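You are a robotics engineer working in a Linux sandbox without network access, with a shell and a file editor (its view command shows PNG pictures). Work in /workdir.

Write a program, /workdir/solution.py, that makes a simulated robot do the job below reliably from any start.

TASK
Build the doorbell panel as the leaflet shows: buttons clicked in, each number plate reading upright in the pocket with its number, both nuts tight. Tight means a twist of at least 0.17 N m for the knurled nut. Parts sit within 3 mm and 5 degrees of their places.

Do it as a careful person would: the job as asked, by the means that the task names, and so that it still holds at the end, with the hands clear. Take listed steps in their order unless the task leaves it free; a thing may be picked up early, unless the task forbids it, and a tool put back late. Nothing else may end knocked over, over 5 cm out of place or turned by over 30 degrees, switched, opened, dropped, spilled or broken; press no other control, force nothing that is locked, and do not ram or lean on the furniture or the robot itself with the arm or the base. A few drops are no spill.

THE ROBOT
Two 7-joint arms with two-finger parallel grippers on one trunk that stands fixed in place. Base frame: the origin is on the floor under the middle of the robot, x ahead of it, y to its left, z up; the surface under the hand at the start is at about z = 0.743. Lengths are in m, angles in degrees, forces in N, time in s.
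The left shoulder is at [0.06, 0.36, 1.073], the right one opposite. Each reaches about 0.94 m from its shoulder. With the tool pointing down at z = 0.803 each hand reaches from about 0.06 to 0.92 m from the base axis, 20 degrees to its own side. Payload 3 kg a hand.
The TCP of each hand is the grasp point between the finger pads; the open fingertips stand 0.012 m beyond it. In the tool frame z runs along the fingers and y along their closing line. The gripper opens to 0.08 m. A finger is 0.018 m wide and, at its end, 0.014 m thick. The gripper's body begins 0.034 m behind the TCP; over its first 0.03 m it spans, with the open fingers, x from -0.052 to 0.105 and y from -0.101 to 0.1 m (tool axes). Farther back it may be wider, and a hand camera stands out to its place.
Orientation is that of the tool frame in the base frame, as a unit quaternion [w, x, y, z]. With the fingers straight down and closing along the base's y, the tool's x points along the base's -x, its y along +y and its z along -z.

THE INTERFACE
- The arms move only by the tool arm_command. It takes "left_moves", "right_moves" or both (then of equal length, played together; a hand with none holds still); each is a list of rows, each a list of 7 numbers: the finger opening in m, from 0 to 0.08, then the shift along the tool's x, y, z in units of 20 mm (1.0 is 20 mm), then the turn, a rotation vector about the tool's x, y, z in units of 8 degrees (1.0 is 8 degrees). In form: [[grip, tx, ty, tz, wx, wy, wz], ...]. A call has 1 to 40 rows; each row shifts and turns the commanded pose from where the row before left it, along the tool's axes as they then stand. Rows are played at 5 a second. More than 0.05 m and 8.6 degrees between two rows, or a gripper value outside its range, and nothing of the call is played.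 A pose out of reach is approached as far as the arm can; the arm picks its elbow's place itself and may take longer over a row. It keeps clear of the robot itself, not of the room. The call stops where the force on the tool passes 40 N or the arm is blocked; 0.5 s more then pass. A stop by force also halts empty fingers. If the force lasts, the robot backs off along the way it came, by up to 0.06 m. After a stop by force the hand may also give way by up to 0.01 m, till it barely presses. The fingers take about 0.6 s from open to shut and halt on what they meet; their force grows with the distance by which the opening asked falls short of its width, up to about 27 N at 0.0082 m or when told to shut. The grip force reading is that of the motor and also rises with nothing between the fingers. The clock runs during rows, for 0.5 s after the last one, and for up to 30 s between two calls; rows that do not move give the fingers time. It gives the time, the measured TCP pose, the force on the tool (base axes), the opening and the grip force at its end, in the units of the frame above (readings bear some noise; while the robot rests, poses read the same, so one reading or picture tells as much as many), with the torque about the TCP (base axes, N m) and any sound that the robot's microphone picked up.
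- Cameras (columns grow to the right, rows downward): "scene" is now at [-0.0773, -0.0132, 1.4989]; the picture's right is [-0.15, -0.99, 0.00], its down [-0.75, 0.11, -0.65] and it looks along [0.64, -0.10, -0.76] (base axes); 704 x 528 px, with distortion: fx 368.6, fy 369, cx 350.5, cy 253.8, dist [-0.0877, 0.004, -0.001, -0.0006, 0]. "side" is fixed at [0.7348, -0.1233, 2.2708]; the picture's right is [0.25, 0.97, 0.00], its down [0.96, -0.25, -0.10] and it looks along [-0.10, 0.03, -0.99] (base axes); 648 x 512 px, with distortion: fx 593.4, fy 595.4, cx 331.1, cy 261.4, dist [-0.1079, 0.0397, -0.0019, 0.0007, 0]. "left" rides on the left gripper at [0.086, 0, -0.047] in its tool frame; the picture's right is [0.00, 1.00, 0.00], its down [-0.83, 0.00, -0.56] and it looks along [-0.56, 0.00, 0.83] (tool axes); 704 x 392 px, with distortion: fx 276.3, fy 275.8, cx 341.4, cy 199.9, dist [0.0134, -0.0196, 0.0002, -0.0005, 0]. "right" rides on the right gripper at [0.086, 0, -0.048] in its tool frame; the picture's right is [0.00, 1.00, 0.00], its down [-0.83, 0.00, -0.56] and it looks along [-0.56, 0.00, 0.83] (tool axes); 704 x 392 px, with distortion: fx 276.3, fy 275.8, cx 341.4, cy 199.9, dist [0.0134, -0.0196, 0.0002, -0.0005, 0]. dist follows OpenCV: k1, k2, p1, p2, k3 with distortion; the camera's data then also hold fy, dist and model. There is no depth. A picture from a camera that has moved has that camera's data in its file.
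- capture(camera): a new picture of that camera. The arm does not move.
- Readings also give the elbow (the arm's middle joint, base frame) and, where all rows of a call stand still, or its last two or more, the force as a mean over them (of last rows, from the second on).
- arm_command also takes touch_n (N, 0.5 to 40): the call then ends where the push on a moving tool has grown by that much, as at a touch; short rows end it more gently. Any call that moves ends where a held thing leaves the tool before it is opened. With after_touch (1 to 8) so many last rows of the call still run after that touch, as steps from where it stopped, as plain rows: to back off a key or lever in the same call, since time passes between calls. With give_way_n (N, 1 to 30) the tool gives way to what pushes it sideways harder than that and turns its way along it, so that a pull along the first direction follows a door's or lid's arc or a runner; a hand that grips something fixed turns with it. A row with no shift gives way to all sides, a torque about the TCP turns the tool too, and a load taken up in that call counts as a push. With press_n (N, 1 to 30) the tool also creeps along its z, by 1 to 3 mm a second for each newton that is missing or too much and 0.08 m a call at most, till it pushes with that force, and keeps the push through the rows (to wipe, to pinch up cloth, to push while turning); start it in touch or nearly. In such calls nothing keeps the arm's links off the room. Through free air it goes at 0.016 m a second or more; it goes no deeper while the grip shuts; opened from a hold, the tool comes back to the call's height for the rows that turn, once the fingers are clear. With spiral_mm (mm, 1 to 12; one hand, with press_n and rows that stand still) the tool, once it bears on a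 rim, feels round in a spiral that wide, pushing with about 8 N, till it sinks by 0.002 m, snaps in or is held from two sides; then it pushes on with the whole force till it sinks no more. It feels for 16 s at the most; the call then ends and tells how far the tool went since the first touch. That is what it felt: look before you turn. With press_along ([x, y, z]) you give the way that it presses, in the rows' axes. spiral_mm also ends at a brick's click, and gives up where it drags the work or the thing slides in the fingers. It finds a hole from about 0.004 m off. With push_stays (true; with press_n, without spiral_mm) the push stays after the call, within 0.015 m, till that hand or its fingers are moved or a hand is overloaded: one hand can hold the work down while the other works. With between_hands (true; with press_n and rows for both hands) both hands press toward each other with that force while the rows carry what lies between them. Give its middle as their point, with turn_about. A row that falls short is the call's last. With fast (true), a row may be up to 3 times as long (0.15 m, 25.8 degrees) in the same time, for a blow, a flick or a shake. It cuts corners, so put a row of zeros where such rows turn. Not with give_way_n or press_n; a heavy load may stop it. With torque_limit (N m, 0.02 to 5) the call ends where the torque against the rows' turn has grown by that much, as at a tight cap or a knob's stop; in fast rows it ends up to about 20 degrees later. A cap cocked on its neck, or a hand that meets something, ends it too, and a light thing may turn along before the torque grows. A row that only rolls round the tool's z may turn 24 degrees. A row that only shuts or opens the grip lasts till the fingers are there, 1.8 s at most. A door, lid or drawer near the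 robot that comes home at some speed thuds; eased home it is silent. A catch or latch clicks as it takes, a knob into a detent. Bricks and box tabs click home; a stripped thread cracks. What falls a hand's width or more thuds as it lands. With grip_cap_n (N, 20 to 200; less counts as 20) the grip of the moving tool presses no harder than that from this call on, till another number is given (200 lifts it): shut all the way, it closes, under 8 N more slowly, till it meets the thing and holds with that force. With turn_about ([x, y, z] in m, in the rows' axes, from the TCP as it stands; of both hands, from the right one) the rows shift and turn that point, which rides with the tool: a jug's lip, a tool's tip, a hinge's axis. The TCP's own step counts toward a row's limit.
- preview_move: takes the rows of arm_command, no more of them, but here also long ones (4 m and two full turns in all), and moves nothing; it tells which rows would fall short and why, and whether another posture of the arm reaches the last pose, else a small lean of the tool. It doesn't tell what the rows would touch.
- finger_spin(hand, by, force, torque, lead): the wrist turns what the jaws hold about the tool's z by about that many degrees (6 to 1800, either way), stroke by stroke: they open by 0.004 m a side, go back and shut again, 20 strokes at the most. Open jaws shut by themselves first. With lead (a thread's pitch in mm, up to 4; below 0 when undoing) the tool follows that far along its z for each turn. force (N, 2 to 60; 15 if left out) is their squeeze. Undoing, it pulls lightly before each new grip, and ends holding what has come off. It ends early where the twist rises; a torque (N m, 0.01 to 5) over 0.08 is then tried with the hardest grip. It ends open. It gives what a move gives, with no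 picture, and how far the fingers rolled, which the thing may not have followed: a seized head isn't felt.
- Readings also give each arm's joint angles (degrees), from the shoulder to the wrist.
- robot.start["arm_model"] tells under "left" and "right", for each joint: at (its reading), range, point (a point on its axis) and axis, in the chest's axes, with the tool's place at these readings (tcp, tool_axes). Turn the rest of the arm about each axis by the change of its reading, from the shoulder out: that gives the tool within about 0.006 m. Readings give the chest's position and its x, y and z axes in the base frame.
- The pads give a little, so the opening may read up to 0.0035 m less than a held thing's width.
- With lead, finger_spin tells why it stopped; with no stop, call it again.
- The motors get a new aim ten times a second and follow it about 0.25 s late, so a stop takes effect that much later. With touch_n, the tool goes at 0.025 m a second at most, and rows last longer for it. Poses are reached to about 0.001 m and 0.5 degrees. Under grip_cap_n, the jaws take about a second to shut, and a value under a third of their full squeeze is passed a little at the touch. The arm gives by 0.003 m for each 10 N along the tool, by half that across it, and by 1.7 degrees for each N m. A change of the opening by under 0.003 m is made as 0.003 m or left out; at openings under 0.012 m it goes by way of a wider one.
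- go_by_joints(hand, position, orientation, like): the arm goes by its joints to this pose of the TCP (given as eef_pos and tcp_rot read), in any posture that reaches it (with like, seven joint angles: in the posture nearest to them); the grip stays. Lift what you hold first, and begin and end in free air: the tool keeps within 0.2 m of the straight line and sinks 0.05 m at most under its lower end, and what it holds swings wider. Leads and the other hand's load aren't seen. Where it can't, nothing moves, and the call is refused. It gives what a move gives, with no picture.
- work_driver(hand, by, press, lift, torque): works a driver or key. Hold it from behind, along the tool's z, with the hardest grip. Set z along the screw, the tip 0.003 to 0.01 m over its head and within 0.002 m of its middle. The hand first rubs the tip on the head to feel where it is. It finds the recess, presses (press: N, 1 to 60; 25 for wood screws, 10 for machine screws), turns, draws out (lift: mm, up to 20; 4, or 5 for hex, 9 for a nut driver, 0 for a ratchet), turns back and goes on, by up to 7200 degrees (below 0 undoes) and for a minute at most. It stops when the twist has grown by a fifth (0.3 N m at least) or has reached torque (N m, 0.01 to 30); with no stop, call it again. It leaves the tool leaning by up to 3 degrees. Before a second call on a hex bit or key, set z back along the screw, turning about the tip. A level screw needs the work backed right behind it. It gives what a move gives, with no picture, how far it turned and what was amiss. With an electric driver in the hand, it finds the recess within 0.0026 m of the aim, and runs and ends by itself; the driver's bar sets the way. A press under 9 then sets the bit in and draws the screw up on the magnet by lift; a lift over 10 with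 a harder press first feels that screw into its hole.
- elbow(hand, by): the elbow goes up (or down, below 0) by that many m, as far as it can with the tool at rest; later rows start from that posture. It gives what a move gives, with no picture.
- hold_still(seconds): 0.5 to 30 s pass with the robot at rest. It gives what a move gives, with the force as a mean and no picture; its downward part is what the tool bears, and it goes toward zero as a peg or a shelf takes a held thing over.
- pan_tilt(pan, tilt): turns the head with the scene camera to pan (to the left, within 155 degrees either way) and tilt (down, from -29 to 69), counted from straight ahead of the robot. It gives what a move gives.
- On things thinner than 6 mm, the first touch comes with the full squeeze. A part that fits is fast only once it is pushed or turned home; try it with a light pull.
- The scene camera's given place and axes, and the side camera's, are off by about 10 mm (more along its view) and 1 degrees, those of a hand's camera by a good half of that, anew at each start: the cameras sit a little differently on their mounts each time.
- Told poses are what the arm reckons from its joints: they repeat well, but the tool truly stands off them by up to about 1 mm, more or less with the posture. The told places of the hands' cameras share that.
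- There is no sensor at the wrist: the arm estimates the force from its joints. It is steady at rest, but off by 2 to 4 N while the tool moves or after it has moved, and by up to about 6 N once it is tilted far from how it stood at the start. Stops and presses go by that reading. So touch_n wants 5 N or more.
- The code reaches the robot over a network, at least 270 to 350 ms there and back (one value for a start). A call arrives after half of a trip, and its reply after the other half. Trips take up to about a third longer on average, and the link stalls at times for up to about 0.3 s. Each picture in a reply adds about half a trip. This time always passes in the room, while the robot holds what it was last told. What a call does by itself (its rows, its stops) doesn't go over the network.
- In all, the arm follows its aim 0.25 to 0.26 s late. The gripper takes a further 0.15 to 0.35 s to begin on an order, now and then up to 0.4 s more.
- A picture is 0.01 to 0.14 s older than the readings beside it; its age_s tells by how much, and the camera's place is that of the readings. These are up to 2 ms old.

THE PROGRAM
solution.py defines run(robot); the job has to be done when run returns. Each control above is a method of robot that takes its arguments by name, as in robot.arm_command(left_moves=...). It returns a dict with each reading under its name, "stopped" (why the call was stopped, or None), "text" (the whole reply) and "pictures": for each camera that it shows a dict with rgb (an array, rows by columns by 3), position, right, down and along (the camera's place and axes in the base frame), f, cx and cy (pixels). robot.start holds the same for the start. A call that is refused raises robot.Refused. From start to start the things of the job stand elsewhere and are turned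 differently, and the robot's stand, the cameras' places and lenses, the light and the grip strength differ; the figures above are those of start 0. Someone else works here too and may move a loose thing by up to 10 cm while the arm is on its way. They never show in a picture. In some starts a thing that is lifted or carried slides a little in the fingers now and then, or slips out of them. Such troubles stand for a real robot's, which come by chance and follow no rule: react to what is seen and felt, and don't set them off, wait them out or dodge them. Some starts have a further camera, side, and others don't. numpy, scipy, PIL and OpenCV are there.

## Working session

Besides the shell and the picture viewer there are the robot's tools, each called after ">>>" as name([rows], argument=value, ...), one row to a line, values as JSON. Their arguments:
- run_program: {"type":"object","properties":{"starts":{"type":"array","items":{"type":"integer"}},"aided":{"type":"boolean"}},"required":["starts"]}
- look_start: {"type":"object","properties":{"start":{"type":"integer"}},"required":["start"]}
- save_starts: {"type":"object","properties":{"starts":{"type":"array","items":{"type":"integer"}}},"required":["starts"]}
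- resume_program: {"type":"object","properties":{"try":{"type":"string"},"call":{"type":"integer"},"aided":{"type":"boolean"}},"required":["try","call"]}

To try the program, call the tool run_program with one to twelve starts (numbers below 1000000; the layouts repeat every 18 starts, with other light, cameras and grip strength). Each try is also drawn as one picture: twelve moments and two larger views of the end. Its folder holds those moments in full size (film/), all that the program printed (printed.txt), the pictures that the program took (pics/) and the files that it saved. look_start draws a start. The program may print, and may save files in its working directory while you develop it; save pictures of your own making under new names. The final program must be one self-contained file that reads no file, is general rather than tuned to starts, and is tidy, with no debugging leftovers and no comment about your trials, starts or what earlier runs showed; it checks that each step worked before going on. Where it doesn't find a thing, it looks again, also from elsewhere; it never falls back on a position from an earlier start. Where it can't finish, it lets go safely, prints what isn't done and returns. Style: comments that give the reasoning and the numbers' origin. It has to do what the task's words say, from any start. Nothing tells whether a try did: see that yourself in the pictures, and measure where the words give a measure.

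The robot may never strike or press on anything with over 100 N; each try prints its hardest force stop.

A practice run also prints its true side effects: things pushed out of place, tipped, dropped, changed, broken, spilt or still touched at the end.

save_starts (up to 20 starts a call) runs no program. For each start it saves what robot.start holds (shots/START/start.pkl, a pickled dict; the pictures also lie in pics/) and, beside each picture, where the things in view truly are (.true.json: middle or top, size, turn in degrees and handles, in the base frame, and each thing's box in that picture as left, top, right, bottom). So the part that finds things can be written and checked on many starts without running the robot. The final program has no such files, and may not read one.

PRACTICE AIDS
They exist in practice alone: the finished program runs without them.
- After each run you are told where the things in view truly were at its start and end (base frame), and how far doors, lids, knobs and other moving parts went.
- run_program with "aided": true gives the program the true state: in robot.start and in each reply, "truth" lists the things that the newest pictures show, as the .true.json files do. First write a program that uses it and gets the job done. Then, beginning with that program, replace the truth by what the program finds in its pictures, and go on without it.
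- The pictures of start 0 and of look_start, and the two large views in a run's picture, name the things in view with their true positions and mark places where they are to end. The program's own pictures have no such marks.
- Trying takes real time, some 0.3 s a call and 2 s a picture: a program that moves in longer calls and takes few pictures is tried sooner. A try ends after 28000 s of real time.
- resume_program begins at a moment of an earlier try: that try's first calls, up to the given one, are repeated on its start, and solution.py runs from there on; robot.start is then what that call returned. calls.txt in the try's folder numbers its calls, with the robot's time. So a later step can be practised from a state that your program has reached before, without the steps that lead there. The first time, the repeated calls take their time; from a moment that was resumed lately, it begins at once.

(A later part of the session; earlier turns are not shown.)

```bash
cd /workdir && cat src/34_find.py src/36_bench.py src/40_arm.py
```

```text
RANDOM = np.random.default_rng(0)
LEVEL = np.array([3 * MM, 3 * MM, 0.3 * MM, 0.01, 0.01, 6])  # spreads for a part that lies flat
ANY_WAY = np.array([3 * MM, 3 * MM, 3 * MM, 10, 10, 10])
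# The strokes of "FLAT" on a label, and a bar for the digit: x, y of both ends in mm.
LETTERING = np.array([[-13, -2.7, -13, 2.8], [-13, 2.6, -9.6, 2.6], [-13, 0, -9.8, 0], [-7.7, 2.8, -7.7, -2.4],
                      [-7.7, -2.4, -4.2, -2.4], [-3, -2.7, -0.7, 2.8], [-0.7, 2.8, 1.7, -2.7], [-2, -1, 0.7, -1],
                      [2.1, 2.6, 6.5, 2.6], [4.3, 2.6, 4.3, -2.7], [11.7, 2.6, 11.7, -2.6]]) * MM


def ground_height(points):
    return np.where(inside(points, [-PANEL_HALF, PANEL_HALF]), 0.0, np.where(inside(points, MAT), MAT_Z, BENCH_Z))


def lowered(shape, frames):
    """The frames moved up or down till the part touches the ground."""
    points = placed(frames, np.r_[shape.hull, shape.skin])
    return shift(z=(ground_height(points) - points[..., 2]).max(-1)) @ frames


def colour_match(shape, frames, views):
    """For each frame, how much of the part's area shows the right colours, and how much shows."""
    matching, shown = 0, 1e-6
    for view in views:
        labels = view.labels(placed(frames, shape.skin))
        areas = shape.shown(placed(inverse(frames), view.eye[None])[:, 0]) * (labels > 0) / len(views)
        matching += np.sum(areas * shape.evidence[np.arange(len(shape.skin)), labels], 1)
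        shown += areas.sum(1)
    return matching, shown


def edge_match(shape, frames, views):
    """For frames that differ little, the share of the part's edges that the pictures confirm."""
    found, expected = 0.0, 1e-6
    for view in views:
        points, tangents, trust = shape.visible_edges(placed(inverse(frames[0]), view.eye[None])[0])
        trust = trust * view.sees(placed(frames[0], points))
        normals = view.across(placed(frames[0], points), rotated(frames[0], tangents))[1]
        found += np.tanh(view.contrast(view.project(placed(frames, points)), normals) / 0.09) @ trust
        expected += trust.sum()
    return found / expected


def quality(shape, frame, views):
    """Near 1 for a true fit, under 0.5 for a false one."""
    matching, shown = colour_match(shape, frame[None], views)
    return np.cbrt(matching / np.maximum(shown, 0.4) * edge_match(shape, frame[None], views) ** 2)[0]


def climb(score, frame, spread, rounds=5):
    """Random search for a higher score, in steps that shrink. The spread is as for refine()."""
    for size in np.geomspace(1, 0.25, rounds):
        moves = RANDOM.normal(size=(36, 6)) * np.r_[spread[:3], np.radians(spread[3:])] * size
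        moves[0] = 0
        trials = nudged(frame, moves)
        frame = trials[np.argmax(score(trials))]
    return frame


def likeness(shape, frames, views):
    return 0.6 * colour_match(shape, frames, views)[0] + edge_match(shape, frames, views)


def ways_to_lie(shape, place):
    """For each way of lying near a place: poses (headings x offsets), and whether they are level."""
    ring = turn(Z, np.arange(0, 360, 45))[:, :3, 0]
    spots = place * [1, 1, 0] + 0.25 * shape.radius * np.r_[[0 * X], ring]
    grounds = ground_height(place + 0.8 * shape.radius * ring)
    for rest in shape.rests:
        yaws = [0] if shape.round and abs(rest[2, 2]) > 0.99 else np.arange(0, 360, 15)
        turned = turn(Z, yaws)[:, None] @ rest
        for ground in set(grounds):
            yield pose(spots + (ground - placed(rest, shape.hull)[:, 2].min()) * Z) @ turned, True
        if np.ptp(grounds) and rest[2, 2] > 0.99 and shape is not FACE_PLATE:  # it may lean on the step
            downhill = unit(-(grounds - grounds.mean()) @ ring)
            for lean in (15, 30, 55):
                yield lowered(shape, pose(spots) @ turn(np.cross(Z, downhill), lean) @ turned), False


def locate(shape, place, views, effort=2):
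    """The pose of a part near a place, however it lies. More effort follows up more guesses."""
    def by_colour(frames):
        return colour_match(shape, frames, views)[0]

    def by_both(frames):
        return likeness(shape, frames, views)

    def spread(level):
        step, lean = 0.1 * shape.radius, 0 if level else shape.wobble
        return np.array([step, step, lean * 0.15 * MM, lean, lean, 4 + shape.wobble])

    def finish(frame, level):
        for size in (0.5, 0.12) if shape is FACE_PLATE else (0.5,):
            frame = climb(by_both, frame, size * spread(level), 4)
        frame = refine(shape, frame, views, LEVEL if level else ANY_WAY, (3, 2, 1.5))
        # A free fit always scores a little higher, so it has to be clearly better.
        return by_both(frame[None])[0] - (0 if level else 0.06), frame

    guesses = []
    for frames, level in ways_to_lie(shape, place):
        # Colours hardly tell one end from the other, so each range of headings gets a guess.
        for sector in np.array_split(frames, min(len(frames), effort)):
            sector = sector.reshape(-1, 4, 4)
            frame = climb(by_colour, sector[np.argmax(by_colour(sector))], spread(level), 3)
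            guesses.append((by_both(frame[None])[0], frame, level))
    fits = [finish(frame, level) for _, frame, level in sorted(guesses, key=lambda guess: -guess[0])[:effort + 1]]
    best = max(fits, key=lambda fit: fit[0])
    leaning = finish(best[1], False)  # on another part
    locate.fits = [(round(float(s), 2), round(angle_between(f[:3, 2], Z))) for s, f in fits + [leaning]] #dev
    return leaning[1] if leaning[0] > best[0] + 0.03 else best[1]


def legibility(frame, views):
    """Above zero if the plate's label reads along its x axis, below if it reads the other way."""
    window = plane((-14.5 * MM, -4 * MM), (14.5 * MM, 4 * MM), 0.5 * MM, 8.2 * MM).reshape(-1, 3)
    share = np.linspace(0, 1, 12)[:, None, None]
    strokes = (share * LETTERING[:, :2] + (1 - share) * LETTERING[:, 2:]).reshape(-1, 2)
    ink = np.exp(-(length(window[:, None, :2] - strokes).min(1) / MM) ** 2)
    points, votes = placed(frame, window), [0.0]
    for view in views:
        if view.sees(points).all() and angle_between(view.eye - frame[:3, 3], frame[:3, 2]) < 70:
            dark = -view.colours(points).mean(1)
            votes.append(np.corrcoef(dark, ink)[0, 1] - np.corrcoef(dark, ink[::-1])[0, 1])
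    return max(votes, key=abs)


def best_views(views, place, count=3):
    """The views that show a place best: from near by and from above."""
    showing = [view for view in views if view.sees(place + 12 * MM * np.array([X, -X, Y, -Y])).all()]
    return sorted(showing, key=lambda view: length(view.eye - place) ** 2 / (view.eye - place)[2])[:count]


def likely_places(shape, views, raster):
    """Points of the raster where the views agree on the part's main colour, the surest first."""
    table = np.maximum(EVIDENCE[shape.prisms[0].material], 0)
    votes, weights = 0, 1e-9
    for view in views:
        labels = view.labels(raster)
        weight = (labels > 0) * unit(view.eye - raster)[..., 2] ** 2
        votes, weights = votes + weight * table[labels], weights + weight
    step = raster[0, 1, 0] - raster[0, 0, 0]
    core, around = (cv2.GaussianBlur((votes / np.maximum(weights, 0.5)) ** 2, (0, 0), share * shape.radius / step)
                    for share in (0.35, 1.2))
    heat = core - around
    peaks = (heat >= cv2.dilate(heat, np.ones((5, 5)))) & (heat > 0.08)
    return raster[peaks][np.argsort(-heat[peaks])]


def find_leaflet(views):
    """The middle of the leaflet's lower edge, with z up along the paper; or None."""
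    x, z = grid(np.linspace(-0.57, 0.57, 58) * LEAFLET_SIZE[0], np.array([-15, -9, -4, 4, 9, 15, 40]) * MM)
    paper = np.where((np.abs(x) < LEAFLET_SIZE[0] / 2) & (z > 0), 1, -1)
    table = EVIDENCE["white"].round()

    def score(frames):
        labels = np.array([view.labels(placed(frames, np.c_[x, 0 * x, z])) for view in views])
        return np.mean(table[labels].sum(0) / np.maximum((labels > 0).sum(0), 1) * paper, 1)

    across, back, yaw = grid(np.arange(-0.2, 0.21, 0.05), np.arange(0.15, 0.36, 0.012), np.arange(-24, 25, 4))
    frames = shift(across, back, BENCH_Z) @ turn(Z, yaw) @ turn(X, -LEAFLET_LEAN)
    frame = climb(score, frames[np.argmax(score(frames))], [0.025, 0.006, 0, 0, 0, 2], 9)
    return frame if score(frame[None])[0] > 0.6 else None
class Part:
    def __init__(self, shape, frame):
        self.shape, self.frame = shape, frame
        self.troubles = 0

    @property
    def place(self):
        return self.frame[:3, 3]

    @property
    def tilt(self):
        return angle_between(self.frame[:3, 2], Z)

    @property
    def level(self):
        """Whether it lies as it can on level ground."""
        return landing(self.shape, self.frame)[1] < 1

    def distance(self, points):
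        return self.shape.distance(placed(inverse(self.frame), points))


# The kit, the most distinct kinds first: what is found is blanked out for the kinds after it.
KIT = {FACE_PLATE: 1, **{plate: 1 for plate in PLATES}, SPEAKER: 1, BUTTON: 8, NUT: 2}
POSSIBLE_FIT, GOOD_FIT, SURE_FIT = 0.3, 0.45, 0.7


class Inventory:
    """Where the parts are: loose on the bench, or fitted to the panel."""

    def __init__(self, room):
        self.room, self.loose, self.fitted = room, [], []

    def missing(self, shape):
        return KIT[shape] - sum(part.shape is shape for part in self.loose + self.fitted)

    def from_parts(self, points, skip=None, horizon=0.06):
        """Distance of each point from all parts but one, up to the horizon."""
        nearest = np.full(points.shape[:-1], horizon)
        for part in self.loose + self.fitted:
            near = length(points - part.place) < part.shape.radius + horizon
            if part is not skip and near.any():
                nearest[near] = np.minimum(nearest[near], part.distance(points[near]))
        return nearest

    def clearance(self, points, skip=None):
        return np.minimum(self.room.clearance(points), self.from_parts(points, skip))

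    def search(self, views, corners):
        """Looks between the corners for all parts that aren't accounted for."""
        raster = plane(np.maximum(corners[0], BENCH[0] + 8 * MM), np.minimum(corners[1], BENCH[1]), 3 * MM)
        raster[..., 2] = ground_height(raster) + 8 * MM
        for part in self.loose + self.fitted:
            self.blank(part, views)
        for shape in filter(self.missing, KIT):
            places = [place for place in likely_places(shape, views, raster)
                      if self.clearance(place[None])[0] > 0 and best_views(views, place)]
            fits = []
            for place in places[:self.missing(shape) + 3]:
                frame = locate(shape, place, best_views(views, place))
                fits.append((quality(shape, frame, best_views(views, place)), Part(shape, frame)))
                if sum(goodness > SURE_FIT for goodness, _ in fits) == KIT[shape]:
                    break
            for goodness, part in sorted(fits, key=lambda fit: -fit[0]):
                part.quality = goodness #dev
                log('  find', shape.name, (part.place * 1000).round(), 'tilt %.0f q %.2f' % (part.tilt, goodness), 'need', self.missing(shape), 'free', self.clearance(part.place[None])[0] > 3 * MM) #dev
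                if goodness > POSSIBLE_FIT and self.missing(shape) and self.clearance(part.place[None])[0] > 3 * MM:
                    self.loose.append(part)
                    self.blank(part, views)

    def update_around(self, target, views):
        """Forgets the neighbours of a part that are gone, and looks for newcomers."""
        for part in list(self.loose):
            if part is not target and length(part.place - target.place) < 0.1 + part.shape.radius:
                matching, shown = colour_match(part.shape, part.frame[None], views[-2:])
                if shown > 0.5 and matching < -0.15 * shown:
                    log('gone', part.shape.name, part.place, matching, shown) #dev
                    self.loose.remove(part)
        if any(map(self.missing, KIT)):
            self.search(views, [target.place[:2] - 0.1, target.place[:2] + 0.1])

    @staticmethod
    def blank(part, views):
        for view in views:
            view.blank(placed(part.frame, part.shape.hull))
# ======================================================================================
# The room and the arms
# ======================================================================================

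# Furniture as boxes (low corner, high corner). The walls and the letter boxes (with their
# knobs) stand 8 mm and more proud of where the pictures put them.
FURNITURE = [
    ((*BENCH[0], BENCH_Z - 0.06), (*BENCH[1], BENCH_Z)),
    ((*MAT[0], BENCH_Z - 0.01), (*MAT[1], MAT_Z)),
    ((*-PANEL_HALF, MAT_Z - 0.01), (*PANEL_HALF, 0.0)),
    ((0.410, 0.200, BENCH_Z), (0.610, 0.450, BENCH_Z + 0.04)),  # two cloths
    ((-0.480, 0.320, BENCH_Z), (-0.180, 0.515, BENCH_Z + 0.08)),
    ((0.558, -0.348, 0.135), (1.0, 0.230, 0.750)),  # letter boxes
    ((0.546, 0.045, 0.180), (1.0, 0.090, 0.620)),  # their two columns of knobs
    ((0.546, -0.222, 0.180), (1.0, -0.177, 0.620)),
    ((0.740, -2.0, -1.0), (1.5, 1.0, 2.0)),  # right wall
    ((-1.5, -2.0, -1.0), (-0.610, 1.0, 2.0)),  # left wall
    ((-1.5, -2.0, -1.0), (-0.585, -0.290, 2.0)),  # its door frame
    ((-1.5, -0.600, 0.200), (-0.540, -0.360, 0.360)),  # the door's handle
    ((-1.5, -0.290, 0.420), (-0.570, 0.100, 0.800)),  # switches on the left wall
    ((-1.0, 0.180, 0.580), (1.0, 1.0, 2.0)),  # shelf
] + [((*stud - 3 * MM, -0.01), (*stud + 3 * MM, STUD_TOP)) for stud in STUDS]

LEAFLET_SIZE = np.array([0.400, 0.290])
LEAFLET_LEAN = 20  # back from upright


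class Room:
    """What the arms must keep clear of, apart from the parts."""

    def __init__(self):
        # Till it has been seen, the leaflet is taken to fill all the space behind the tape.
        self.leaflet = None
        self.margin = 40 * MM  # for travel; it shrinks once the panel is measured

    def clearance(self, points):
        nearest = np.full(points.shape[:-1], 1.0)
        flat = points.reshape(-1, 3)
        first, last = flat.min(0) - 0.15, flat.max(0) + 0.15
        for low, high in FURNITURE:
            if np.all(last > low) and np.all(first < high):
                nearest = np.minimum(nearest, box_distance(points, low, high))
        width, height = LEAFLET_SIZE
        frame, half = self.leaflet, width / 2 + 10 * MM
        if frame is None:
            frame, half = shift(y=TAPE[1, 1]) @ turn(X, -LEAFLET_LEAN), 0.35
        local = placed(inverse(frame), points)
        return np.minimum(nearest, box_distance(local, (-half, -8 * MM, -0.05),
                                                (half, 0.15, height + 10 * MM)))


def finger_points(gap):
    """Points (tool frame) on the pads and the lower stems, close enough to catch a stud."""
    x, y, z = grid(np.linspace(-1, 1, 4) * FINGER_HALF_WIDTH,
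                   np.linspace(0.1 * MM, FINGER_THICKNESS, 3), [TIP, 3 * MM, -6 * MM])
    stem_x, back = grid(np.linspace(-1, 1, 3) * 10 * MM, [0.4, 1.0])
    x, z = np.r_[x, stem_x], np.r_[z, -6 * MM - 22 * MM * back]
    y = np.r_[y, 16 * MM + 12 * MM * back] + gap / 2
    return np.r_[np.c_[x, y, z], np.c_[x, -y, z]]


def hand_spheres():
    """Spheres (x, y, z, radius in the tool frame) that cover gripper, camera and wrist."""
    body = [(x, y, z, 0.014) for x in (-0.020, 0.020) for y in np.linspace(-0.09, 0.09, 9)
            for z in (-0.046, -0.072, -0.098)]
    bulge = [(-0.043, y, -0.043, 0.012) for y in np.linspace(-0.09, 0.09, 7)]
    camera = [(x, y, z, 0.012) for x in (0.075, 0.097) for y in (-0.012, 0.012)
              for z in (-0.042, -0.066)] + [(0.060, 0, -0.085, 0.018)]
    wrist = [(0, 0, z, 0.050) for z in (-0.135, -0.170, -0.207, -0.245)]
    return np.array(body + bulge + camera + wrist + [(-0.060, 0, -0.125, 0.032)])


HAND_SPHERES = hand_spheres()


class Kinematics:
    """One arm's joints, after the robot's own description of them. Base frame."""

    def __init__(self, start, side):
        model = start["arm_model"][side]
        chest = pose(start["chest position"], np.array(start["chest axes"]).T)
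        self.at, self.limits = np.array(model["at"]), np.array(model["range"]) + [4, -4]
        self.limits[3, 0] = 30  # the elbow is straight at 27 degrees
        self.points = placed(chest, model["point"])
        self.axes = unit(rotated(chest, model["axis"]))
        tool_axes = Rotation.from_matrix(np.array(model["tool_axes"]).T).as_matrix()
        self.tool = chest @ pose(model["tcp"], tool_axes)
        self.twists = np.zeros((7, 4, 4))
        self.twists[:, :3, :3] = np.cross(np.eye(3), self.axes[:, None])
        self.twists[:, :3, 3] = np.cross(self.points, self.axes)
        # Spheres on the links: the joint they follow, the centre, the radius. The forearm
        # meets the wrist 0.08 m to one side; both sides are covered.
        upper, elbow, wrist = self.points[2], self.points[3], self.points[4]
        inward = self.axes[5] * (1 if side == "right" else -1)
        self.links = ([(2, upper, 0.07), (4, wrist, 0.058), (4, wrist + 0.08 * inward, 0.055)]
                      + [(3, elbow + s * self.axes[3], 0.065) for s in (-0.055, 0.055)]
                      + [(4, wrist + s * (elbow - wrist) + 0.04 * inward, 0.075) for s in (0.3, 0.6)])

    def chain(self, joints):
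        """How each link has moved from the described posture: 7 poses for each posture."""
        angles = np.radians(joints - self.at)[..., None, None]
        steps = np.eye(4) + np.sin(angles) * self.twists + (1 - np.cos(angles)) * (self.twists @ self.twists)
        for i in range(1, 7):
            steps[..., i, :, :] = steps[..., i - 1, :, :] @ steps[..., i, :, :]
        return steps

    def forward(self, joints):
        """The tool's pose and its Jacobian (6 x 7, for radians)."""
        chain = self.chain(joints)
        tool = chain[..., 6, :, :] @ self.tool
        axes = np.einsum("...jab,jb->...ja", chain[..., :3, :3], self.axes)
        points = np.einsum("...jab,jb->...ja", chain[..., :3, :3], self.points) + chain[..., :3, 3]
        levers = np.cross(axes, tool[..., None, :3, 3] - points)
        return tool, np.swapaxes(np.concatenate([levers, axes], -1), -1, -2)

    def approach(self, joints, goals, moving, rounds):
        """Damped Newton steps of some joints toward the goals: the joints, and which got there."""
        joints = joints.copy()
        for _ in range(rounds):
            tool, jacobian = self.forward(joints)
            spin = 0.5 * np.cross(tool[:, :3, :3], goals[:, :3, :3], axis=1).sum(2)
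            error = np.concatenate([goals[:, :3, 3] - tool[:, :3, 3], spin], 1)
            across = np.swapaxes(jacobian[:, :, moving], 1, 2)
            normal = across @ jacobian[:, :, moving] + 1e-4 * np.eye(len(moving))
            step = np.degrees(np.linalg.solve(normal, across @ error[..., None])[..., 0])
            joints[:, moving] += step / np.maximum(1, np.abs(step).max(1, keepdims=True) / 25)
        return joints, length(error) < 1e-3

    def slack(self, joints):
        """How far the joints stay inside their working range."""
        return np.minimum(joints - self.limits[:, 0], self.limits[:, 1] - joints).min(-1)

    def solve(self, goals, tuck=0.0):
        """Joint angles for a stack of tool poses, and which of them are in reach.

        The third joint is set by tuck: at zero the elbow is up, else it leans to one side.
        """
        out = goals[:, :3, 3] - 0.2 * goals[:, :3, 2] - self.points[0]
        joints = np.tile([0.0, 10, -tuck, 115, 0, 55, 0], (len(goals), 1))
        joints[:, 0] = np.degrees(np.arctan2(out[:, 1], out[:, 0])) * self.axes[0, 2] + tuck
        local = inverse(self.forward(joints)[0]) @ goals
        roll = np.arctan2(local[:, 1, 0] - local[:, 0, 1], local[:, 0, 0] + local[:, 1, 1])
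        joints[:, 6] = np.degrees(roll) * np.sign(self.axes[6] @ self.tool[:3, 2])
        joints, there = self.approach(joints, goals, [0, 1, 3, 4, 5, 6], 14)
        middle = self.limits.mean(1)
        joints = middle + wrapped(joints - middle)
        # Straight moves of the tool get neither to a flipped wrist nor out of a tightly folded elbow.
        return joints, there & (self.slack(joints) > 3) & (np.abs(joints[:, 4]) < 85) & (joints[:, 3] < 164)

    def follow(self, joints, poses):
        """The joint angles along a path, and where it is in reach.

        The robot moves its joints as little as it can, so its posture depends on the way.
        """
        postures, there = [joints[None]], []
        for goal in poses:
            posture, reached = self.approach(postures[-1], goal[None], list(range(7)), 4)
            postures.append(posture)
            there.append(reached[0] and self.slack(posture[0]) > min(0, self.slack(joints) - 1))
        return np.concatenate(postures[1:]), np.array(there)

    def spheres(self, joints):
        """Centres and radii of spheres that cover the arm and the hand without its fingers."""
        chain = self.chain(joints)
        links = [placed(chain[..., joint, :, :], centre[None]) for joint, centre, _ in self.links]
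        hand = placed(chain[..., 6, :, :] @ self.tool, HAND_SPHERES[:, :3])
        return (np.concatenate(links + [hand], -2),
                np.r_[[radius for _, _, radius in self.links], HAND_SPHERES[:, 3]])
```

```bash
cd /workdir && cat dev/logger.py dev/lib.py dev/build.py dev/ed.py dev/t_plan.py dev/t_shift.py dev/tr.sh; ls runs
```

```text
# ---------------- development harness ----------------
import pickle as _pickle, time as _time, traceback as _tb, sys as _sys
class Logged:
    def __init__(s, robot):
        s._r = robot; s.start = robot.start; s.Refused = robot.Refused; s.n = 0; s.t = 0
        s._f = open('log.pkl', 'wb'); _pickle.dump(('start', {}, robot.start), s._f); s._f.flush()
    def __getattr__(s, name):
        def f(**k):
            try:
                o = getattr(s._r, name)(**k)
            except s._r.Refused as e:
                _pickle.dump((name, k, 'REFUSED ' + str(e)), s._f); s._f.flush(); log('REFUSED', name, e); raise
            s.n += 1; s.t = o.get('time_s', s.t)
            c = dict(o)
            if c.get('pictures'):
                c['pictures'] = {n: dict(p, rgb=cv2.imencode('.png', np.asarray(p['rgb'], np.uint8))[1].tobytes()) for n, p in o['pictures'].items()}
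            _pickle.dump((name, k, c), s._f); s._f.flush()
            if name not in ('capture', 'preview_move'):
                side = k.get('hand') or ('left' if 'left_moves' in k else 'right')
                opts = {a: (len(b) if a.endswith('moves') else b) for a, b in k.items() if a not in ('position', 'orientation', 'like')}
                if side + '_eef_pos' in o:
                    log('   ', name, opts, o[side + '_eef_pos'], 'F', o[side + '_force'], 'gap', o[side + '_finger_gap'], o[side + '_grasp_force'], 'q', np.round(o[side + '_joint angles']).astype(int).tolist(), '|', {a: str(b)[:150] for a, b in o.items() if a not in s.start and 'mean force' not in a and 'joints allow' not in a and a != 'stops so far'} or '')
            return o
        return f
_LOG = None; _ROBOT = None
def log(*a):
    global _LOG
    if _LOG is None: _LOG = open('trace.txt', 'w')
    with np.printoptions(precision=4, suppress=True, linewidth=200):
        _LOG.write('[%d %.0fs] ' % (_ROBOT.n, _ROBOT.t) + ' '.join(map(str, a)) + '\n'); _LOG.flush()
_inner_run = run
def run(robot):
    global _ROBOT
    _ROBOT = Logged(robot); t0 = _time.time(); c0 = _time.process_time()
    try:
        _inner_run(_ROBOT)
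    except Exception:
        log(_tb.format_exc()); print(_tb.format_exc()[-600:])
    print('real %.0f cpu %.0f sim %.0f calls %d' % (_time.time() - t0, _time.process_time() - c0, _ROBOT.t, _ROBOT.n))
def keep(tag, part, views, held=None):
    with open('keep.pkl', 'ab') as f:
        _pickle.dump(dict(tag=tag, n=_ROBOT.n, name=part.shape.name, frame=part.frame, held=held,
                          views=[dict(n=v.n, camera=v.camera, tool=v.tool, gap=v.gap, cast=v.cast) for v in views]), f)
_look = Arm.look
def _numbered_look(arm):
    v = _look(arm); v.n = _ROBOT.n; return v
Arm.look = _numbered_look
def checkpoint(job, done):
    parts = lambda ps: [(p.shape.name, p.frame, p.troubles) for p in ps]
    arms = [job.arms[0], job.arms[0].other]
    state = dict(done=done, n=_ROBOT.n, loose=parts(job.inventory.loose), fitted=parts(job.inventory.fitted), leaflet=job.room.leaflet,
                 start=job.first_start if hasattr(job, 'first_start') else None,
                 arms=[dict(side=a.side, seed=a.calibration.seed, values=a.calibration.values, panel=a.panel, cast=a.calibration.cast, rest=a.rest, ready=a.ready, grip=a.grip, reading=a.reading, commanded=a.commanded) for a in arms])
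    for a in state['arms']: a['reading'] = {k: v for k, v in a['reading'].items() if k != 'pictures'}
    _pickle.dump(state, open('state_%d.pkl' % done, 'wb')); log('=== STEP', done, STEPS[done][0].name if done < len(STEPS) else 'end')
def resume(job):
    """With /workdir/tmp/resume.txt ('run step') and a robot time above zero, restores that checkpoint."""
    if _ROBOT.start.get('time_s', 1) == 0: return None
    folder, done = open('/workdir/tmp/resume.txt').read().split()
    state = _pickle.load(open('/workdir/runs/%s/state_%s.pkl' % (folder, done), 'rb'))
    job.first_start = _ROBOT.start = state['start'] or _pickle.load(open('/workdir/runs/%s/log.pkl' % folder, 'rb'))[2]
    shapes = {s.name: s for s in KIT}; arms = []
    for a in state['arms']:
        arm = Arm(_ROBOT, a['side'], job.room, a['seed']); c = arm.calibration; c.values, c.panel, c.cast = a['values'], a['panel'], a['cast']
        arm.rest, arm.ready, arm.grip, arm.reading, arm.commanded = a['rest'], a['ready'], a['grip'], a['reading'], a['commanded']; arms.append(arm)
    arms[0].other, arms[1].other = arms[1], arms[0]; job.arms = [a for a in arms if a.ready]
    job.room.leaflet, job.room.margin = state['leaflet'], 15 * MM
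    job.inventory.loose, job.inventory.fitted = ([Part(shapes[n], f) for n, f, _ in state[k]] for k in ('loose', 'fitted'))
    return state['done']
def twist_test(arm):
    start = arm.aimed
    for limit in (0.2, 0.45):
        arm.set_grip(0); m0 = arm.read('moment')[2]
        stop = arm.play(start @ turn(Z, np.arange(1, 11) * 3.0), torque_limit=limit); m1 = arm.read('moment')[2]
        arm.stay(3); m2 = arm.read('moment')[2]; g = arm.read('finger_gap'); t = heading(arm.tool) - heading(start)
        arm.set_grip(0.034); arm.stay(2); log('TWIST', limit, 'turned %.1f' % t, m0, m1, m2, arm.read('moment')[2], g, stop)
        arm.glide(start)
def final_look(job):
    if job.arms:
        arm = job.arms[0]; views = [job.look_at(arm, (0, 0, 0), 0.2, 0, p, r) for p, r in ((15, 0), (-15, 0))]
        keep('final', Part(FACE_PLATE, np.eye(4)), list(filter(None, views)))
def culprit(arm, joints, reached=None):
    if reached is not None and not reached.all(): return 'unreached at %d/%d %s' % (np.argmin(reached), len(reached), joints[np.argmin(reached)].round())
    c, r = arm.spheres(joints); o, sz = arm.other.spheres(arm.other.read('joint angles')); large = sz > .02
    opts = {'other': (length(c[:, :, None] - o[large]) - sz[large] - .06).min(2) - r, 'room': arm.room.clearance(c) - r + 1e-6}
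    for i, (lo, hi) in enumerate(FURNITURE): opts['box%d' % i] = box_distance(c, lo, hi) - r
    k = min(opts, key=lambda k: opts[k].min()); i, j = np.unravel_index(np.argmin(opts[k]), opts[k].shape)
    return '%s %.3f row %d/%d sphere %d at %s' % (k, opts[k].min(), i, len(joints), j, c[i, j].round(2))
"""Loads the sources for offline work."""
import glob, pickle, json, os, sys, time
for _f in sorted(glob.glob('/workdir/src/*.py')): exec(compile(open(_f).read(), _f, 'exec'))
np.set_printoptions(precision=3, suppress=True, linewidth=200)
VERBOSE = [False]
def log(*a):
    if VERBOSE[0]: print(*a)
def keep(*a): pass
def read_log(run):
    f = open(f'/workdir/runs/{run}/log.pkl', 'rb'); out = []
    while True:
        try: out.append(pickle.load(f))
        except EOFError: return out
def decoded(o):
    if isinstance(o, dict) and o.get('pictures'):
        o = dict(o); o['pictures'] = {n: dict(p, rgb=cv2.imdecode(np.frombuffer(p['rgb'], np.uint8), 1)) if isinstance(p['rgb'], bytes) else p for n, p in o['pictures'].items()}
    return o
def save(n, im): cv2.imwrite(f'/workdir/tmp/{n}.png', np.clip(im, 0, 255).astype(np.uint8)[:, :, ::-1] if im.ndim == 3 else im)
def tile(ims, cols):
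    h = max(i.shape[0] for i in ims); w = max(i.shape[1] for i in ims)
    ims = [cv2.copyMakeBorder(np.ascontiguousarray(i), 0, h - i.shape[0], 0, w - i.shape[1], 0) for i in ims]
    while len(ims) % cols: ims.append(np.zeros_like(ims[0]))
    return np.vstack([np.hstack(ims[i:i + cols]) for i in range(0, len(ims), cols)])
def label(im, t, y=12):
    im = np.ascontiguousarray(im); cv2.putText(im, t, (3, y), 0, 0.42, (0, 0, 0), 3); cv2.putText(im, t, (3, y), 0, 0.42, (255, 255, 0), 1); return im
class Refused(Exception): pass
class DryRobot:
    """Follows rows exactly; for checking plans without the simulator."""
    Refused = Refused
    def __init__(s, start):
        s.start = pickle.load(open(f'/workdir/shots/{start}/start.pkl', 'rb')); s.state = {k: v for k, v in s.start.items() if k != 'pictures'}
        s.kin = {n: Kinematics(s.start, n) for n in ('left', 'right')}; s.t = 0
    def arm_command(s, **k):
        n = 'left' if 'left_moves' in k else 'right'; st = s.state = dict(s.state)
        T = pose(st[n + '_eef_pos'], Rotation.from_quat(np.roll(st[n + '_tcp_rot'], -1)).as_matrix())
        path = []
        for r in np.array(k[n + '_moves']):
            assert length(r[1:4]) <= 2.5 and length(r[4:]) * 8 <= 8.6, r
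            T = T @ pose(r[1:4] * .02, Rotation.from_rotvec(np.radians(r[4:] * 8)).as_matrix()); s.t += .2; path.append(T)
        s.t += .8; s.calls = getattr(s, 'calls', 0) + 1
        st[n + '_eef_pos'] = T[:3, 3]; st[n + '_tcp_rot'] = np.roll(Rotation.from_matrix(T[:3, :3]).as_quat(), 1); st[n + '_joint angles'] = s.kin[n].follow(np.array(st[n + '_joint angles']), np.array(path))[0][-1]
        return st
    def go_by_joints(s, hand, position, orientation, like):
        s.state = dict(s.state); s.state[hand + '_joint angles'] = np.array(like); s.t += 1.5; s.postures = getattr(s, 'postures', 0) + 1; return s.state
GATHER = ['010_start0'] + [f'011_start{s}' for s in (1, 2, 3, 4, 6, 7, 8, 9, 10, 11, 14, 16)] + ['009_start13']
def load_views(run, base=None):
    L = read_log(run); st = last = L[0][2]; views = []
    if base: st = pickle.load(open(f'/workdir/runs/{base}/log.pkl', 'rb'))[2]
    for i, (n, k, o) in enumerate(L):
        if n == 'capture' and k['camera'] in ('left', 'right'):
            s = k['camera']; v = View(decoded(o)['pictures'][s]); v.side = s; v.index = i
            v.joints = np.array(last[s + '_joint angles']); v.gap = last[s + '_finger_gap']
            t0 = pose(st[s + '_eef_pos'], Rotation.from_quat(np.roll(st[s + '_tcp_rot'], -1)).as_matrix())
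            v.told_tool = v.told @ inverse(inverse(t0) @ View(st['pictures'][s]).told)
            v.read_tool = pose(last[s + '_eef_pos'], Rotation.from_quat(np.roll(last[s + '_tcp_rot'], -1)).as_matrix())
            views.append(v)
        if isinstance(o, dict) and 'left_eef_pos' in o: last = o
    return st, views
def gathered(run):
    st, views = load_views(run); d = pickle.load(open(f'/workdir/runs/{run}/prep.pkl', 'rb'))
    for v, (c, t, k) in zip(views, d['cams']): v.camera, v.tool, v.calib = c, t, k
    for side in ('left', 'right'):
        vs = [v for v in views if v.side == side]
        if vs:
            c = colour_cast(vs[:10])
            for v in vs: v.cast = c
    return views, d['truth']
def later_views(run, base):
    st, views = load_views(run, base); d = pickle.load(open(f'/workdir/runs/{base}/prep.pkl', 'rb'))
    casts = {v.side: v.cast for v in gathered(base)[0]}
    for v in views:
        c = Calibration(d['cal'][v.side][0]); c.values = d['cal'][v.side][1]; c.apply(v); v.cast = casts[v.side]
    return views, d['truth']
def crop(v, p, half, size=300, draw=None):
    """A virtual camera turned toward p, showing +-half metres."""
    p = np.array(p, float); z = unit(p - v.eye); x = unit(np.cross(z, v.camera[:3, 1])); y = np.cross(z, x)
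    g = np.linspace(-half, half, size); P = p + g[None, :, None] * x + g[:, None, None] * y
    im = np.ascontiguousarray(sample(v.rgb, v.project(P), cv2.INTER_CUBIC))
    for pts, col in (draw or []):
        r = pts - v.eye; r = r * (length(p - v.eye) / (r @ z))[:, None]
        for a, b in zip((r @ x / half + 1) * (size - 1) / 2, (r @ y / half + 1) * (size - 1) / 2): cv2.circle(im, (int(a * 8), int(b * 8)), 5, col, -1, cv2.LINE_AA, 3)
    return im

PAL = np.array([(60,60,90),(110,120,110),(255,255,160),(255,255,255),(190,190,190),(0,0,0),(255,0,0),(255,140,0),(200,180,0),(0,200,0),(0,200,200),(0,0,255),(150,0,220),(255,130,200)], np.uint8)

def culprit(arm, joints, reached=None):
    if reached is not None and not reached.all(): return 'unreached at %d/%d %s' % (np.argmin(reached), len(reached), joints[np.argmin(reached)].round())
    c, r = arm.spheres(joints); o, sz = arm.other.spheres(arm.other.read('joint angles')); large = sz > .02
    opts = {'other': (length(c[:, :, None] - o[large]) - sz[large] - .06).min(2) - r, 'room': arm.room.clearance(c) - r + 1e-6}
    for i, (lo, hi) in enumerate(FURNITURE): opts['box%d' % i] = box_distance(c, lo, hi) - r
    k = min(opts, key=lambda k: opts[k].min()); i, j = np.unravel_index(np.argmin(opts[k]), opts[k].shape)
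    return '%s %.3f row %d/%d sphere %d at %s' % (k, opts[k].min(), i, len(joints), j, c[i, j].round(2))

def kept(run, tags=None):
    """The records of keep(), with their views rebuilt."""
    L = [e for e in read_log(run) if not isinstance(e[2], str)]; f = open(f'/workdir/runs/{run}/keep.pkl', 'rb'); out = []; SH = {s.name: s for s in KIT}
    P = {a['side']: a['panel'] for a in pickle.load(open(glob.glob(f'/workdir/runs/{run}/state_*.pkl')[0], 'rb'))['arms']}
    while True:
        try: r = pickle.load(f)
        except EOFError: return out
        if tags and r['tag'] not in tags: continue
        vs = []
        for d in r['views']:
            n, k, o = L[d['n']]; v = View(decoded(o)['pictures'][k['camera']]); v.side = k['camera']; v.truth = o.get('truth')
            v.camera, v.tool, v.gap, v.cast, v.n = d['camera'], d['tool'], d['gap'], d['cast'], d['n']; v.panel = P[v.side]; vs.append(v)
        out.append(dict(r, views=vs, shape=SH[r['name']], run=run))
def outline(shape, frame, v):
    return placed(frame, shape.visible_edges(placed(inverse(frame), v.eye[None])[0])[0])
"""build.py [main.py] [--final]: concatenates src into solution.py. Lines ending in '#dev' are dropped from the final file."""
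import sys, glob
final = '--final' in sys.argv
mains = [a for a in sys.argv[1:] if not a.startswith('--')]
text = ''.join(open(f).read().rstrip('\n') + '\n\n\n' for f in sorted(glob.glob('/workdir/src/*.py')) + mains)
if final:
    text = ''.join(l for l in text.splitlines(True) if not l.rstrip().endswith('#dev')).rstrip('\n') + '\n'
else:
    text += open('/workdir/dev/logger.py').read()
compile(text, 'solution.py', 'exec')
open('/workdir/solution.py', 'w').write(text)
print(len(text.splitlines()), 'lines')
"""Small editing helpers: F(path) opens, rep(a,b) replaces, cut(a,b,new) replaces from a up to b."""
import atexit
_cur=[None,None]
def _flush():
    if _cur[0]: open(_cur[0],'w').write(_cur[1])
atexit.register(_flush)
def F(p):
    import glob
    _flush(); p=(glob.glob('/workdir/src/'+p+'*') or ['/workdir/'+p])[0]; _cur[:]=[p,open(p).read()]
def rep(a,b,n=1):
    assert _cur[1].count(a)==n,(a,_cur[1].count(a)); _cur[1]=_cur[1].replace(a,b)
def cut(a,b,new):
    s=_cur[1]; i=s.index(a); j=s.index(b,i) if b else len(s); _cur[1]=s[:i]+new+s[j:]
"""Dry run of the planner with perfect perception."""
exec(open('/workdir/dev/lib.py').read())
VERBOSE[0]='-v' in sys.argv
LAY,PANELS=pickle.load(open('/workdir/tmp/layouts.pkl','rb')); SH={s.name:s for s in KIT}
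Arm.look=lambda a: 'view'
class Dry(Job):
    def inspect(s,arm,part,yaw):
        n=[s.look_at(arm,part.place,.15,yaw,15,r) for r in (-20,20)]
        if not all(n): s.story+='(noview)'
        return []
    def pick(s,arm,part,move,views):
        arm.grip=move.opening; arm.travel(move.grasp@shift(z=-APPROACH),move.grasp); arm.glide(move.grasp)
        held=squared(part.shape,inverse(arm.tool)@part.frame); s.inventory.loose.remove(part); arm.load=placed(held,part.shape.hull); arm.glide(shift(z=.02)@arm.aimed)
        s.story+=arm.side[0]; s.lean=angle_between(move.grasp[:3,2],-Z); return held
    def set_down(s,arm,part,held):
        t=part.tilt; Job.set_down(s,arm,part,held); tilt,fall=landing(part.shape,part.frame); s.story+='[%s %.0f/%.0f>%.0f]'%(part.shape.name,t,s.lean,part.tilt)
        axis=unit(np.cross(Z,part.frame[:3,2])); part.frame=lowered(part.shape,nudged(part.frame,np.r_[0,0,0,axis*np.radians(tilt-part.tilt)]))
    def press_home(s,arm,*a): arm.glide(shift(z=.03)@arm.aimed)
    def tighten(s,arm,seat): arm.load=np.zeros((0,3)); s.press_home(arm)
    def clear_hand(s,*a): s.story+='!'; Job.clear_hand(s,*a)
for n in [int(a) for a in sys.argv[1:] if a.isdigit()] or sorted(PANELS):
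    r=DryRobot(n); job=Dry(r); job.story=''; t=time.time(); L=LAY[n%18]
    arms=[Arm(r,s,job.room,PANELS[n]) for s in ('left','right')]; arms[0].other,arms[1].other=arms[1],arms[0]
    [a.choose_rest() for a in arms]; job.room.margin=.015; job.room.leaflet=L['leaflet']; job.inventory.loose=[Part(SH[a],f) for a,f in L['parts']]
    job.arms=[a for a in arms if all(a.viewpoint((0.025,0,0),*l) is not None for l in CALIBRATION_LOOKS[:2])]
    for a in job.arms: a.ready=True
    try:
        for shape,seat in STEPS: job.fit(shape,seat)
    except Trouble as e: job.story+=' FAILED '+str(e)
    print(n,[a.shoulder[:2].round(2).tolist() for a in arms],len(job.arms),job.story,'cpu %.0f sim %.0f postures %d'%(time.time()-t,r.t,getattr(r,'postures',0)),flush=True)
"""When did the panel move? Follows the true places of parts that lie on it."""
exec(open('/workdir/dev/lib.py').read())
for run in sys.argv[1:]:
    L=[e for e in read_log(run) if not isinstance(e[2],str)]; P=pickle.load(open(glob.glob(f'/workdir/runs/{run}/state_*.pkl')[0],'rb'))['arms'][0]['panel']; known=[]; out=[]
    for i,(n,k,o) in enumerate(L):
        T=[t for t in o.get('truth') or [] if 'centre' in t]
        if n!='capture' or not T: continue
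        c=placed(inverse(P),[t['centre'] for t in T]); c=c[inside(c,[-PANEL_HALF,PANEL_HALF])&(c[:,2]<.0045)]; d=[]
        for p in c:
            j=np.argmin([length(p-q) for q in known]) if known else None
            if j is not None and length(p-known[j])<.012: d.append(p-known[j]); known[j]=p
            else: known.append(p)
        if len(d)>1 and length(np.median(d,0))>.00035: out.append('%d:%s'%(i,(np.median(d,0)[:2]*1000).round(1)))
    print(run,' '.join(out))
#!/bin/bash
# shows a trace without the plain moves
grep -v "arm_command {'[a-z]*_moves': [0-9]*} .*|  *$" /workdir/runs/$1/trace.txt | grep '^\[' | sed "s/arm_command//; s/'[a-z]*_moves': //; s/q \[[^]]*\]//; s/  */ /g; s/} \[[^]]*\]/}/; s/; the commanded pose now lies.*got//" | cut -c1-${2:-260}
002_start1
003_start0
008_start0
008_start36
008_start54
009_start0
009_start13
009_start9
010_start0
011_start1
011_start10
011_start11
011_start14
011_start16
011_start2
011_start3
011_start4
011_start6
011_start7
011_start8
011_start9
012_start3
012_start6
013_start4
014_start4
015_start4
016_start4
017_start4
018_start4
019_start4
020_start1
020_start12
020_start4
020_start7
021_start12
022_start4
```

```bash
cd /workdir && bash dev/tr.sh 022_start4 330 | tail -75
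```

```text
[9 530s] TW free 0.06 4 turned -5 0.09 0.0342 0.1 True
[13 539s] {18, 'torque_limit': 0.1} F [-2.0, 0.1, -0.4] gap 0.0342 0.0 | 
[13 539s] TW free 0.1 4 turned -72 -0.25 0.0342 0.0 False
[17 546s] {3, 'torque_limit': 0.03} F [-0.5, 0.8, -1.5] gap 0.0342 0.1 | 
[17 546s] TW free 0.03 23 turned -70 0.11 0.0342 0.1 False
[22 554s] {18, 'torque_limit': 0.1} F [-0.8, 1.0, 0.3] gap 0.0241 24.3 | {'stopped in row 2 (right hand)': 'the torque grew by the amount asked; the commanded pose is now the measured one'}
[22 554s] TW held 0.1 4 turned -1 -0.45 0.0241 24.3 True
[28 561s] {18, 'torque_limit': 0.14} F [-3.5, 0.1, -1.4] gap 0.0241 23.9 | {'stopped in row 2 (right hand)': 'the torque grew by the amount asked; the commanded pose is now the measured one'}
[28 561s] TW held 0.14 4 turned -2 -0.04 0.0241 23.9 True
[34 569s] {18, 'torque_limit': 0.17} F [-2.4, -0.8, 0.3] gap 0.0238 23.1 | {'stopped in row 3 (right hand)': 'the torque grew by the amount asked; the commanded pose is now the measured one'}
[34 569s] TW held 0.17 4 turned -5 -0.16 0.0238 23.1 True
[40 577s] {18, 'torque_limit': 0.2} F [-1.8, 1.3, -0.6] gap 0.0235 24.2 | {'stopped in row 5 (right hand)': 'the torque grew by the amount asked; the commanded pose is now the measured one'}
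[40 577s] TW held 0.2 4 turned -12 -0.13 0.0235 24.2 True
[46 585s] {18, 'torque_limit': 0.24} F [-1.0, -0.2, -1.0] gap 0.0235 24.1 | {'stopped in row 6 (right hand)': 'the torque grew by the amount asked; the commanded pose is now the measured one'}
[46 585s] TW held 0.24 4 turned -18 0.01 0.0235 24.1 True
[52 594s] {18, 'torque_limit': 0.3} F [0.0, -0.2, -1.1] gap 0.0235 23.6 | {'stopped in row 6 (right hand)': 'the torque grew by the amount asked; the commanded pose is now the measured one'}
[52 594s] TW held 0.3 4 turned -16 -0.24 0.0235 23.6 True
[58 607s] {18, 'torque_limit': 0.4} F [0.3, -0.9, -0.9] gap 0.0241 24.1 | 
[58 607s] TW held 0.4 4 turned -72 0.03 0.0241 24.1 False
[64 616s] {3, 'torque_limit': 0.1} F [-1.8, -3.1, -0.6] gap 0.0235 24.2 | {'stopped in row 2 (right hand)': 'the torque grew by the amount asked; the commanded pose is now the measured one'}
[64 616s] TW held 0.1 23 turned -0 -0.12 0.0235 24.2 True
[70 624s] {3, 'torque_limit': 0.14} F [-1.7, 1.1, -0.3] gap 0.0235 24.0 | {'stopped in row 3 (right hand)': 'the torque grew by the amount asked; the commanded pose is now the measured one'}
[70 624s] TW held 0.14 23 turned -19 -0.03 0.0235 24.0 True
[76 632s] {3, 'torque_limit': 0.17} F [-1.7, -2.1, -0.2] gap 0.0238 23.8 | {'stopped in row 2 (right hand)': 'the torque grew by the amount asked; the commanded pose is now the measured one'}
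[76 632s] TW held 0.17 23 turned -23 0.15 0.0238 23.8 True
[82 640s] {3, 'torque_limit': 0.2} F [-1.4, 1.6, -1.4] gap 0.0235 24.3 | {'stopped in row 3 (right hand)': 'the torque grew by the amount asked; the commanded pose is now the measured one'}
[82 640s] TW held 0.2 23 turned -24 0.05 0.0235 24.3 True
[88 649s] {3, 'torque_limit': 0.24} F [-0.2, -3.1, -2.4] gap 0.0241 23.6 | 
[88 649s] TW held 0.24 23 turned -69 -0.01 0.0241 23.6 False
[94 658s] {6, 'torque_limit': 0.14} F [-2.9, -1.9, 1.6] gap 0.0244 23.7 | {'stopped in row 2 (right hand)': 'the torque grew by the amount asked; the commanded pose is now the measured one'}
[94 658s] TW deep 0.14 8 turned -1 0.18 0.0244 23.7 True
[100 665s] {6, 'torque_limit': 0.17} F [-1.6, 0.0, 0.4] gap 0.0244 24.1 | {'stopped in row 3 (right hand)': 'the torque grew by the amount asked; the commanded pose is now the measured one'}
[100 665s] TW deep 0.17 8 turned -7 0.1 0.0244 24.1 True
[106 673s] {6, 'torque_limit': 0.2} F [-0.9, 1.9, -0.2] gap 0.0244 23.8 | {'stopped in row 2 (right hand)': 'the torque grew by the amount asked; the commanded pose is now the measured one'}
[106 673s] TW deep 0.2 8 turned -3 -0.2 0.0244 23.8 True
[112 681s] {6, 'torque_limit': 0.24} F [-1.6, -0.5, -1.0] gap 0.0235 23.8 | {'stopped in row 4 (right hand)': 'the torque grew by the amount asked; the commanded pose is now the measured one'}
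[112 681s] TW deep 0.24 8 turned -22 -0.12 0.0235 23.8 True
[118 690s] {6, 'torque_limit': 0.3} F [-1.0, 1.7, -1.8] gap 0.0238 24.0 | {'stopped in row 5 (right hand)': 'the torque grew by the amount asked; the commanded pose is now the measured one'}
[118 690s] TW deep 0.3 8 turned -24 0.07 0.0238 24.0 True
[124 700s] {6, 'torque_limit': 0.4} F [-1.5, 1.2, -1.4] gap 0.0241 24.3 | 
[124 700s] TW deep 0.4 8 turned -48 -0.03 0.0241 24.3 False
[130 709s] {6, 'torque_limit': 0.14} F [-1.0, 0.1, -0.4] gap 0.0238 23.9 | {'stopped in row 2 (right hand)': 'the torque grew by the amount asked; the commanded pose is now the measured one'}
[130 709s] TW shallow 0.14 8 turned -1 -0.1 0.0238 23.9 True
[136 717s] {6, 'torque_limit': 0.17} F [-3.4, -2.3, -0.5] gap 0.0241 23.7 | {'stopped in row 2 (right hand)': 'the torque grew by the amount asked; the commanded pose is now the measured one'}
[136 717s] TW shallow 0.17 8 turned -4 -0.2 0.0241 23.7 True
[142 724s] {6, 'torque_limit': 0.2} F [-0.3, -1.5, -0.8] gap 0.0241 23.9 | {'stopped in row 2 (right hand)': 'the torque grew by the amount asked; the commanded pose is now the measured one'}
[142 724s] TW shallow 0.2 8 turned -2 -0.03 0.0241 23.9 True
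[148 733s] {6, 'torque_limit': 0.24} F [-2.0, -1.8, 0.9] gap 0.0232 23.5 | {'stopped in row 5 (right hand)': 'the torque grew by the amount asked; the commanded pose is now the measured one'}
[148 733s] TW shallow 0.24 8 turned -23 -0.06 0.0232 23.5 True
[154 742s] {6, 'torque_limit': 0.3} F [-2.6, -0.5, -0.8] gap 0.0238 24.4 | 
[154 742s] TW shallow 0.3 8 turned -48 -0.05 0.0238 24.4 False
[160 750s] {6, 'torque_limit': 0.14, 'turn_about': [-0.004, 0, 0]} F [-1.2, 0.6, 1.1] gap 0.0241 24.4 | {'stopped in row 2 (right hand)': 'the torque grew by the amount asked; the commanded pose is now the measured one'}
[160 750s] TW off 0.14 8 turned -2 -0.21 0.0241 24.4 True
[166 758s] {6, 'torque_limit': 0.17, 'turn_about': [-0.004, 0, 0]} F [-0.7, -1.2, -1.0] gap 0.0244 23.9 | {'stopped in row 2 (right hand)': 'the torque grew by the amount asked; the commanded pose is now the measured one'}
[166 758s] TW off 0.17 8 turned -4 -0.04 0.0244 23.9 True
[172 766s] {6, 'torque_limit': 0.2, 'turn_about': [-0.004, 0, 0]} F [-1.0, -0.3, -0.3] gap 0.0244 23.8 | {'stopped in row 2 (right hand)': 'the torque grew by the amount asked; the commanded pose is now the measured one'}
[172 766s] TW off 0.2 8 turned -1 -0.02 0.0244 23.8 True
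[178 774s] {6, 'torque_limit': 0.24, 'turn_about': [-0.004, 0, 0]} F [-1.4, 1.3, -1.2] gap 0.0235 24.0 | {'stopped in row 4 (right hand)': 'the torque grew by the amount asked; the commanded pose is now the measured one'}
[178 774s] TW off 0.24 8 turned -21 -0.3 0.0235 24.0 True
[184 784s] {6, 'torque_limit': 0.3, 'turn_about': [-0.004, 0, 0]} F [-2.3, 0.1, -1.3] gap 0.0238 24.0 | 
[184 784s] TW off 0.3 8 turned -48 0.03 0.0238 24.0 False
[190 793s] {20, 'torque_limit': 0.05} F [-2.6, 0.0, 0.0] gap 0.0241 23.9 | {'stopped in row 2 (right hand)': 'the torque grew by the amount asked; the commanded pose is now the measured one'}
[190 793s] TW undo 0.05 -2 turned 1 0.15 0.0241 23.9 True
[196 801s] {20, 'torque_limit': 0.08} F [-3.2, -1.8, 0.2] gap 0.0241 24.0 | {'stopped in row 3 (right hand)': 'the torque grew by the amount asked; the commanded pose is now the measured one'}
[196 801s] TW undo 0.08 -2 turned 4 0.16 0.0241 24.0 True
[202 808s] {20, 'torque_limit': 0.11} F [-2.3, -1.7, 0.0] gap 0.0241 23.8 | {'stopped in row 2 (right hand)': 'the torque grew by the amount asked; the commanded pose is now the measured one'}
[202 808s] TW undo 0.11 -2 turned 0 0.03 0.0241 23.8 True
[208 818s] {20, 'torque_limit': 0.14} F [-1.8, -0.1, -0.3] gap 0.0235 24.0 | {'stopped in row 9 (right hand)': 'the torque grew by the amount asked; the commanded pose is now the measured one'}
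[208 818s] TW undo 0.14 -2 turned 14 0.21 0.0235 24.0 True
[214 828s] {20, 'torque_limit': 0.17} F [-2.8, -0.5, 0.0] gap 0.0235 24.2 | {'stopped in row 10 (right hand)': 'the torque grew by the amount asked; the commanded pose is now the measured one'}
[214 828s] TW undo 0.17 -2 turned 17 -0.05 0.0235 24.2 True
[220 837s] {20, 'torque_limit': 0.2} F [-2.8, -1.3, -1.2] gap 0.0235 24.4 | {'stopped in row 10 (right hand)': 'the torque grew by the amount asked; the commanded pose is now the measured one'}
[220 837s] TW undo 0.2 -2 turned 16 0.1 0.0235 24.4 True
[226 847s] {20, 'torque_limit': 0.24} F [-0.2, -0.5, -0.8] gap 0.0235 23.9 | {'stopped in row 10 (right hand)': 'the torque grew by the amount asked; the commanded pose is now the measured one'}
[226 847s] TW undo 0.24 -2 turned 16 -0.07 0.0235 23.9 True
```

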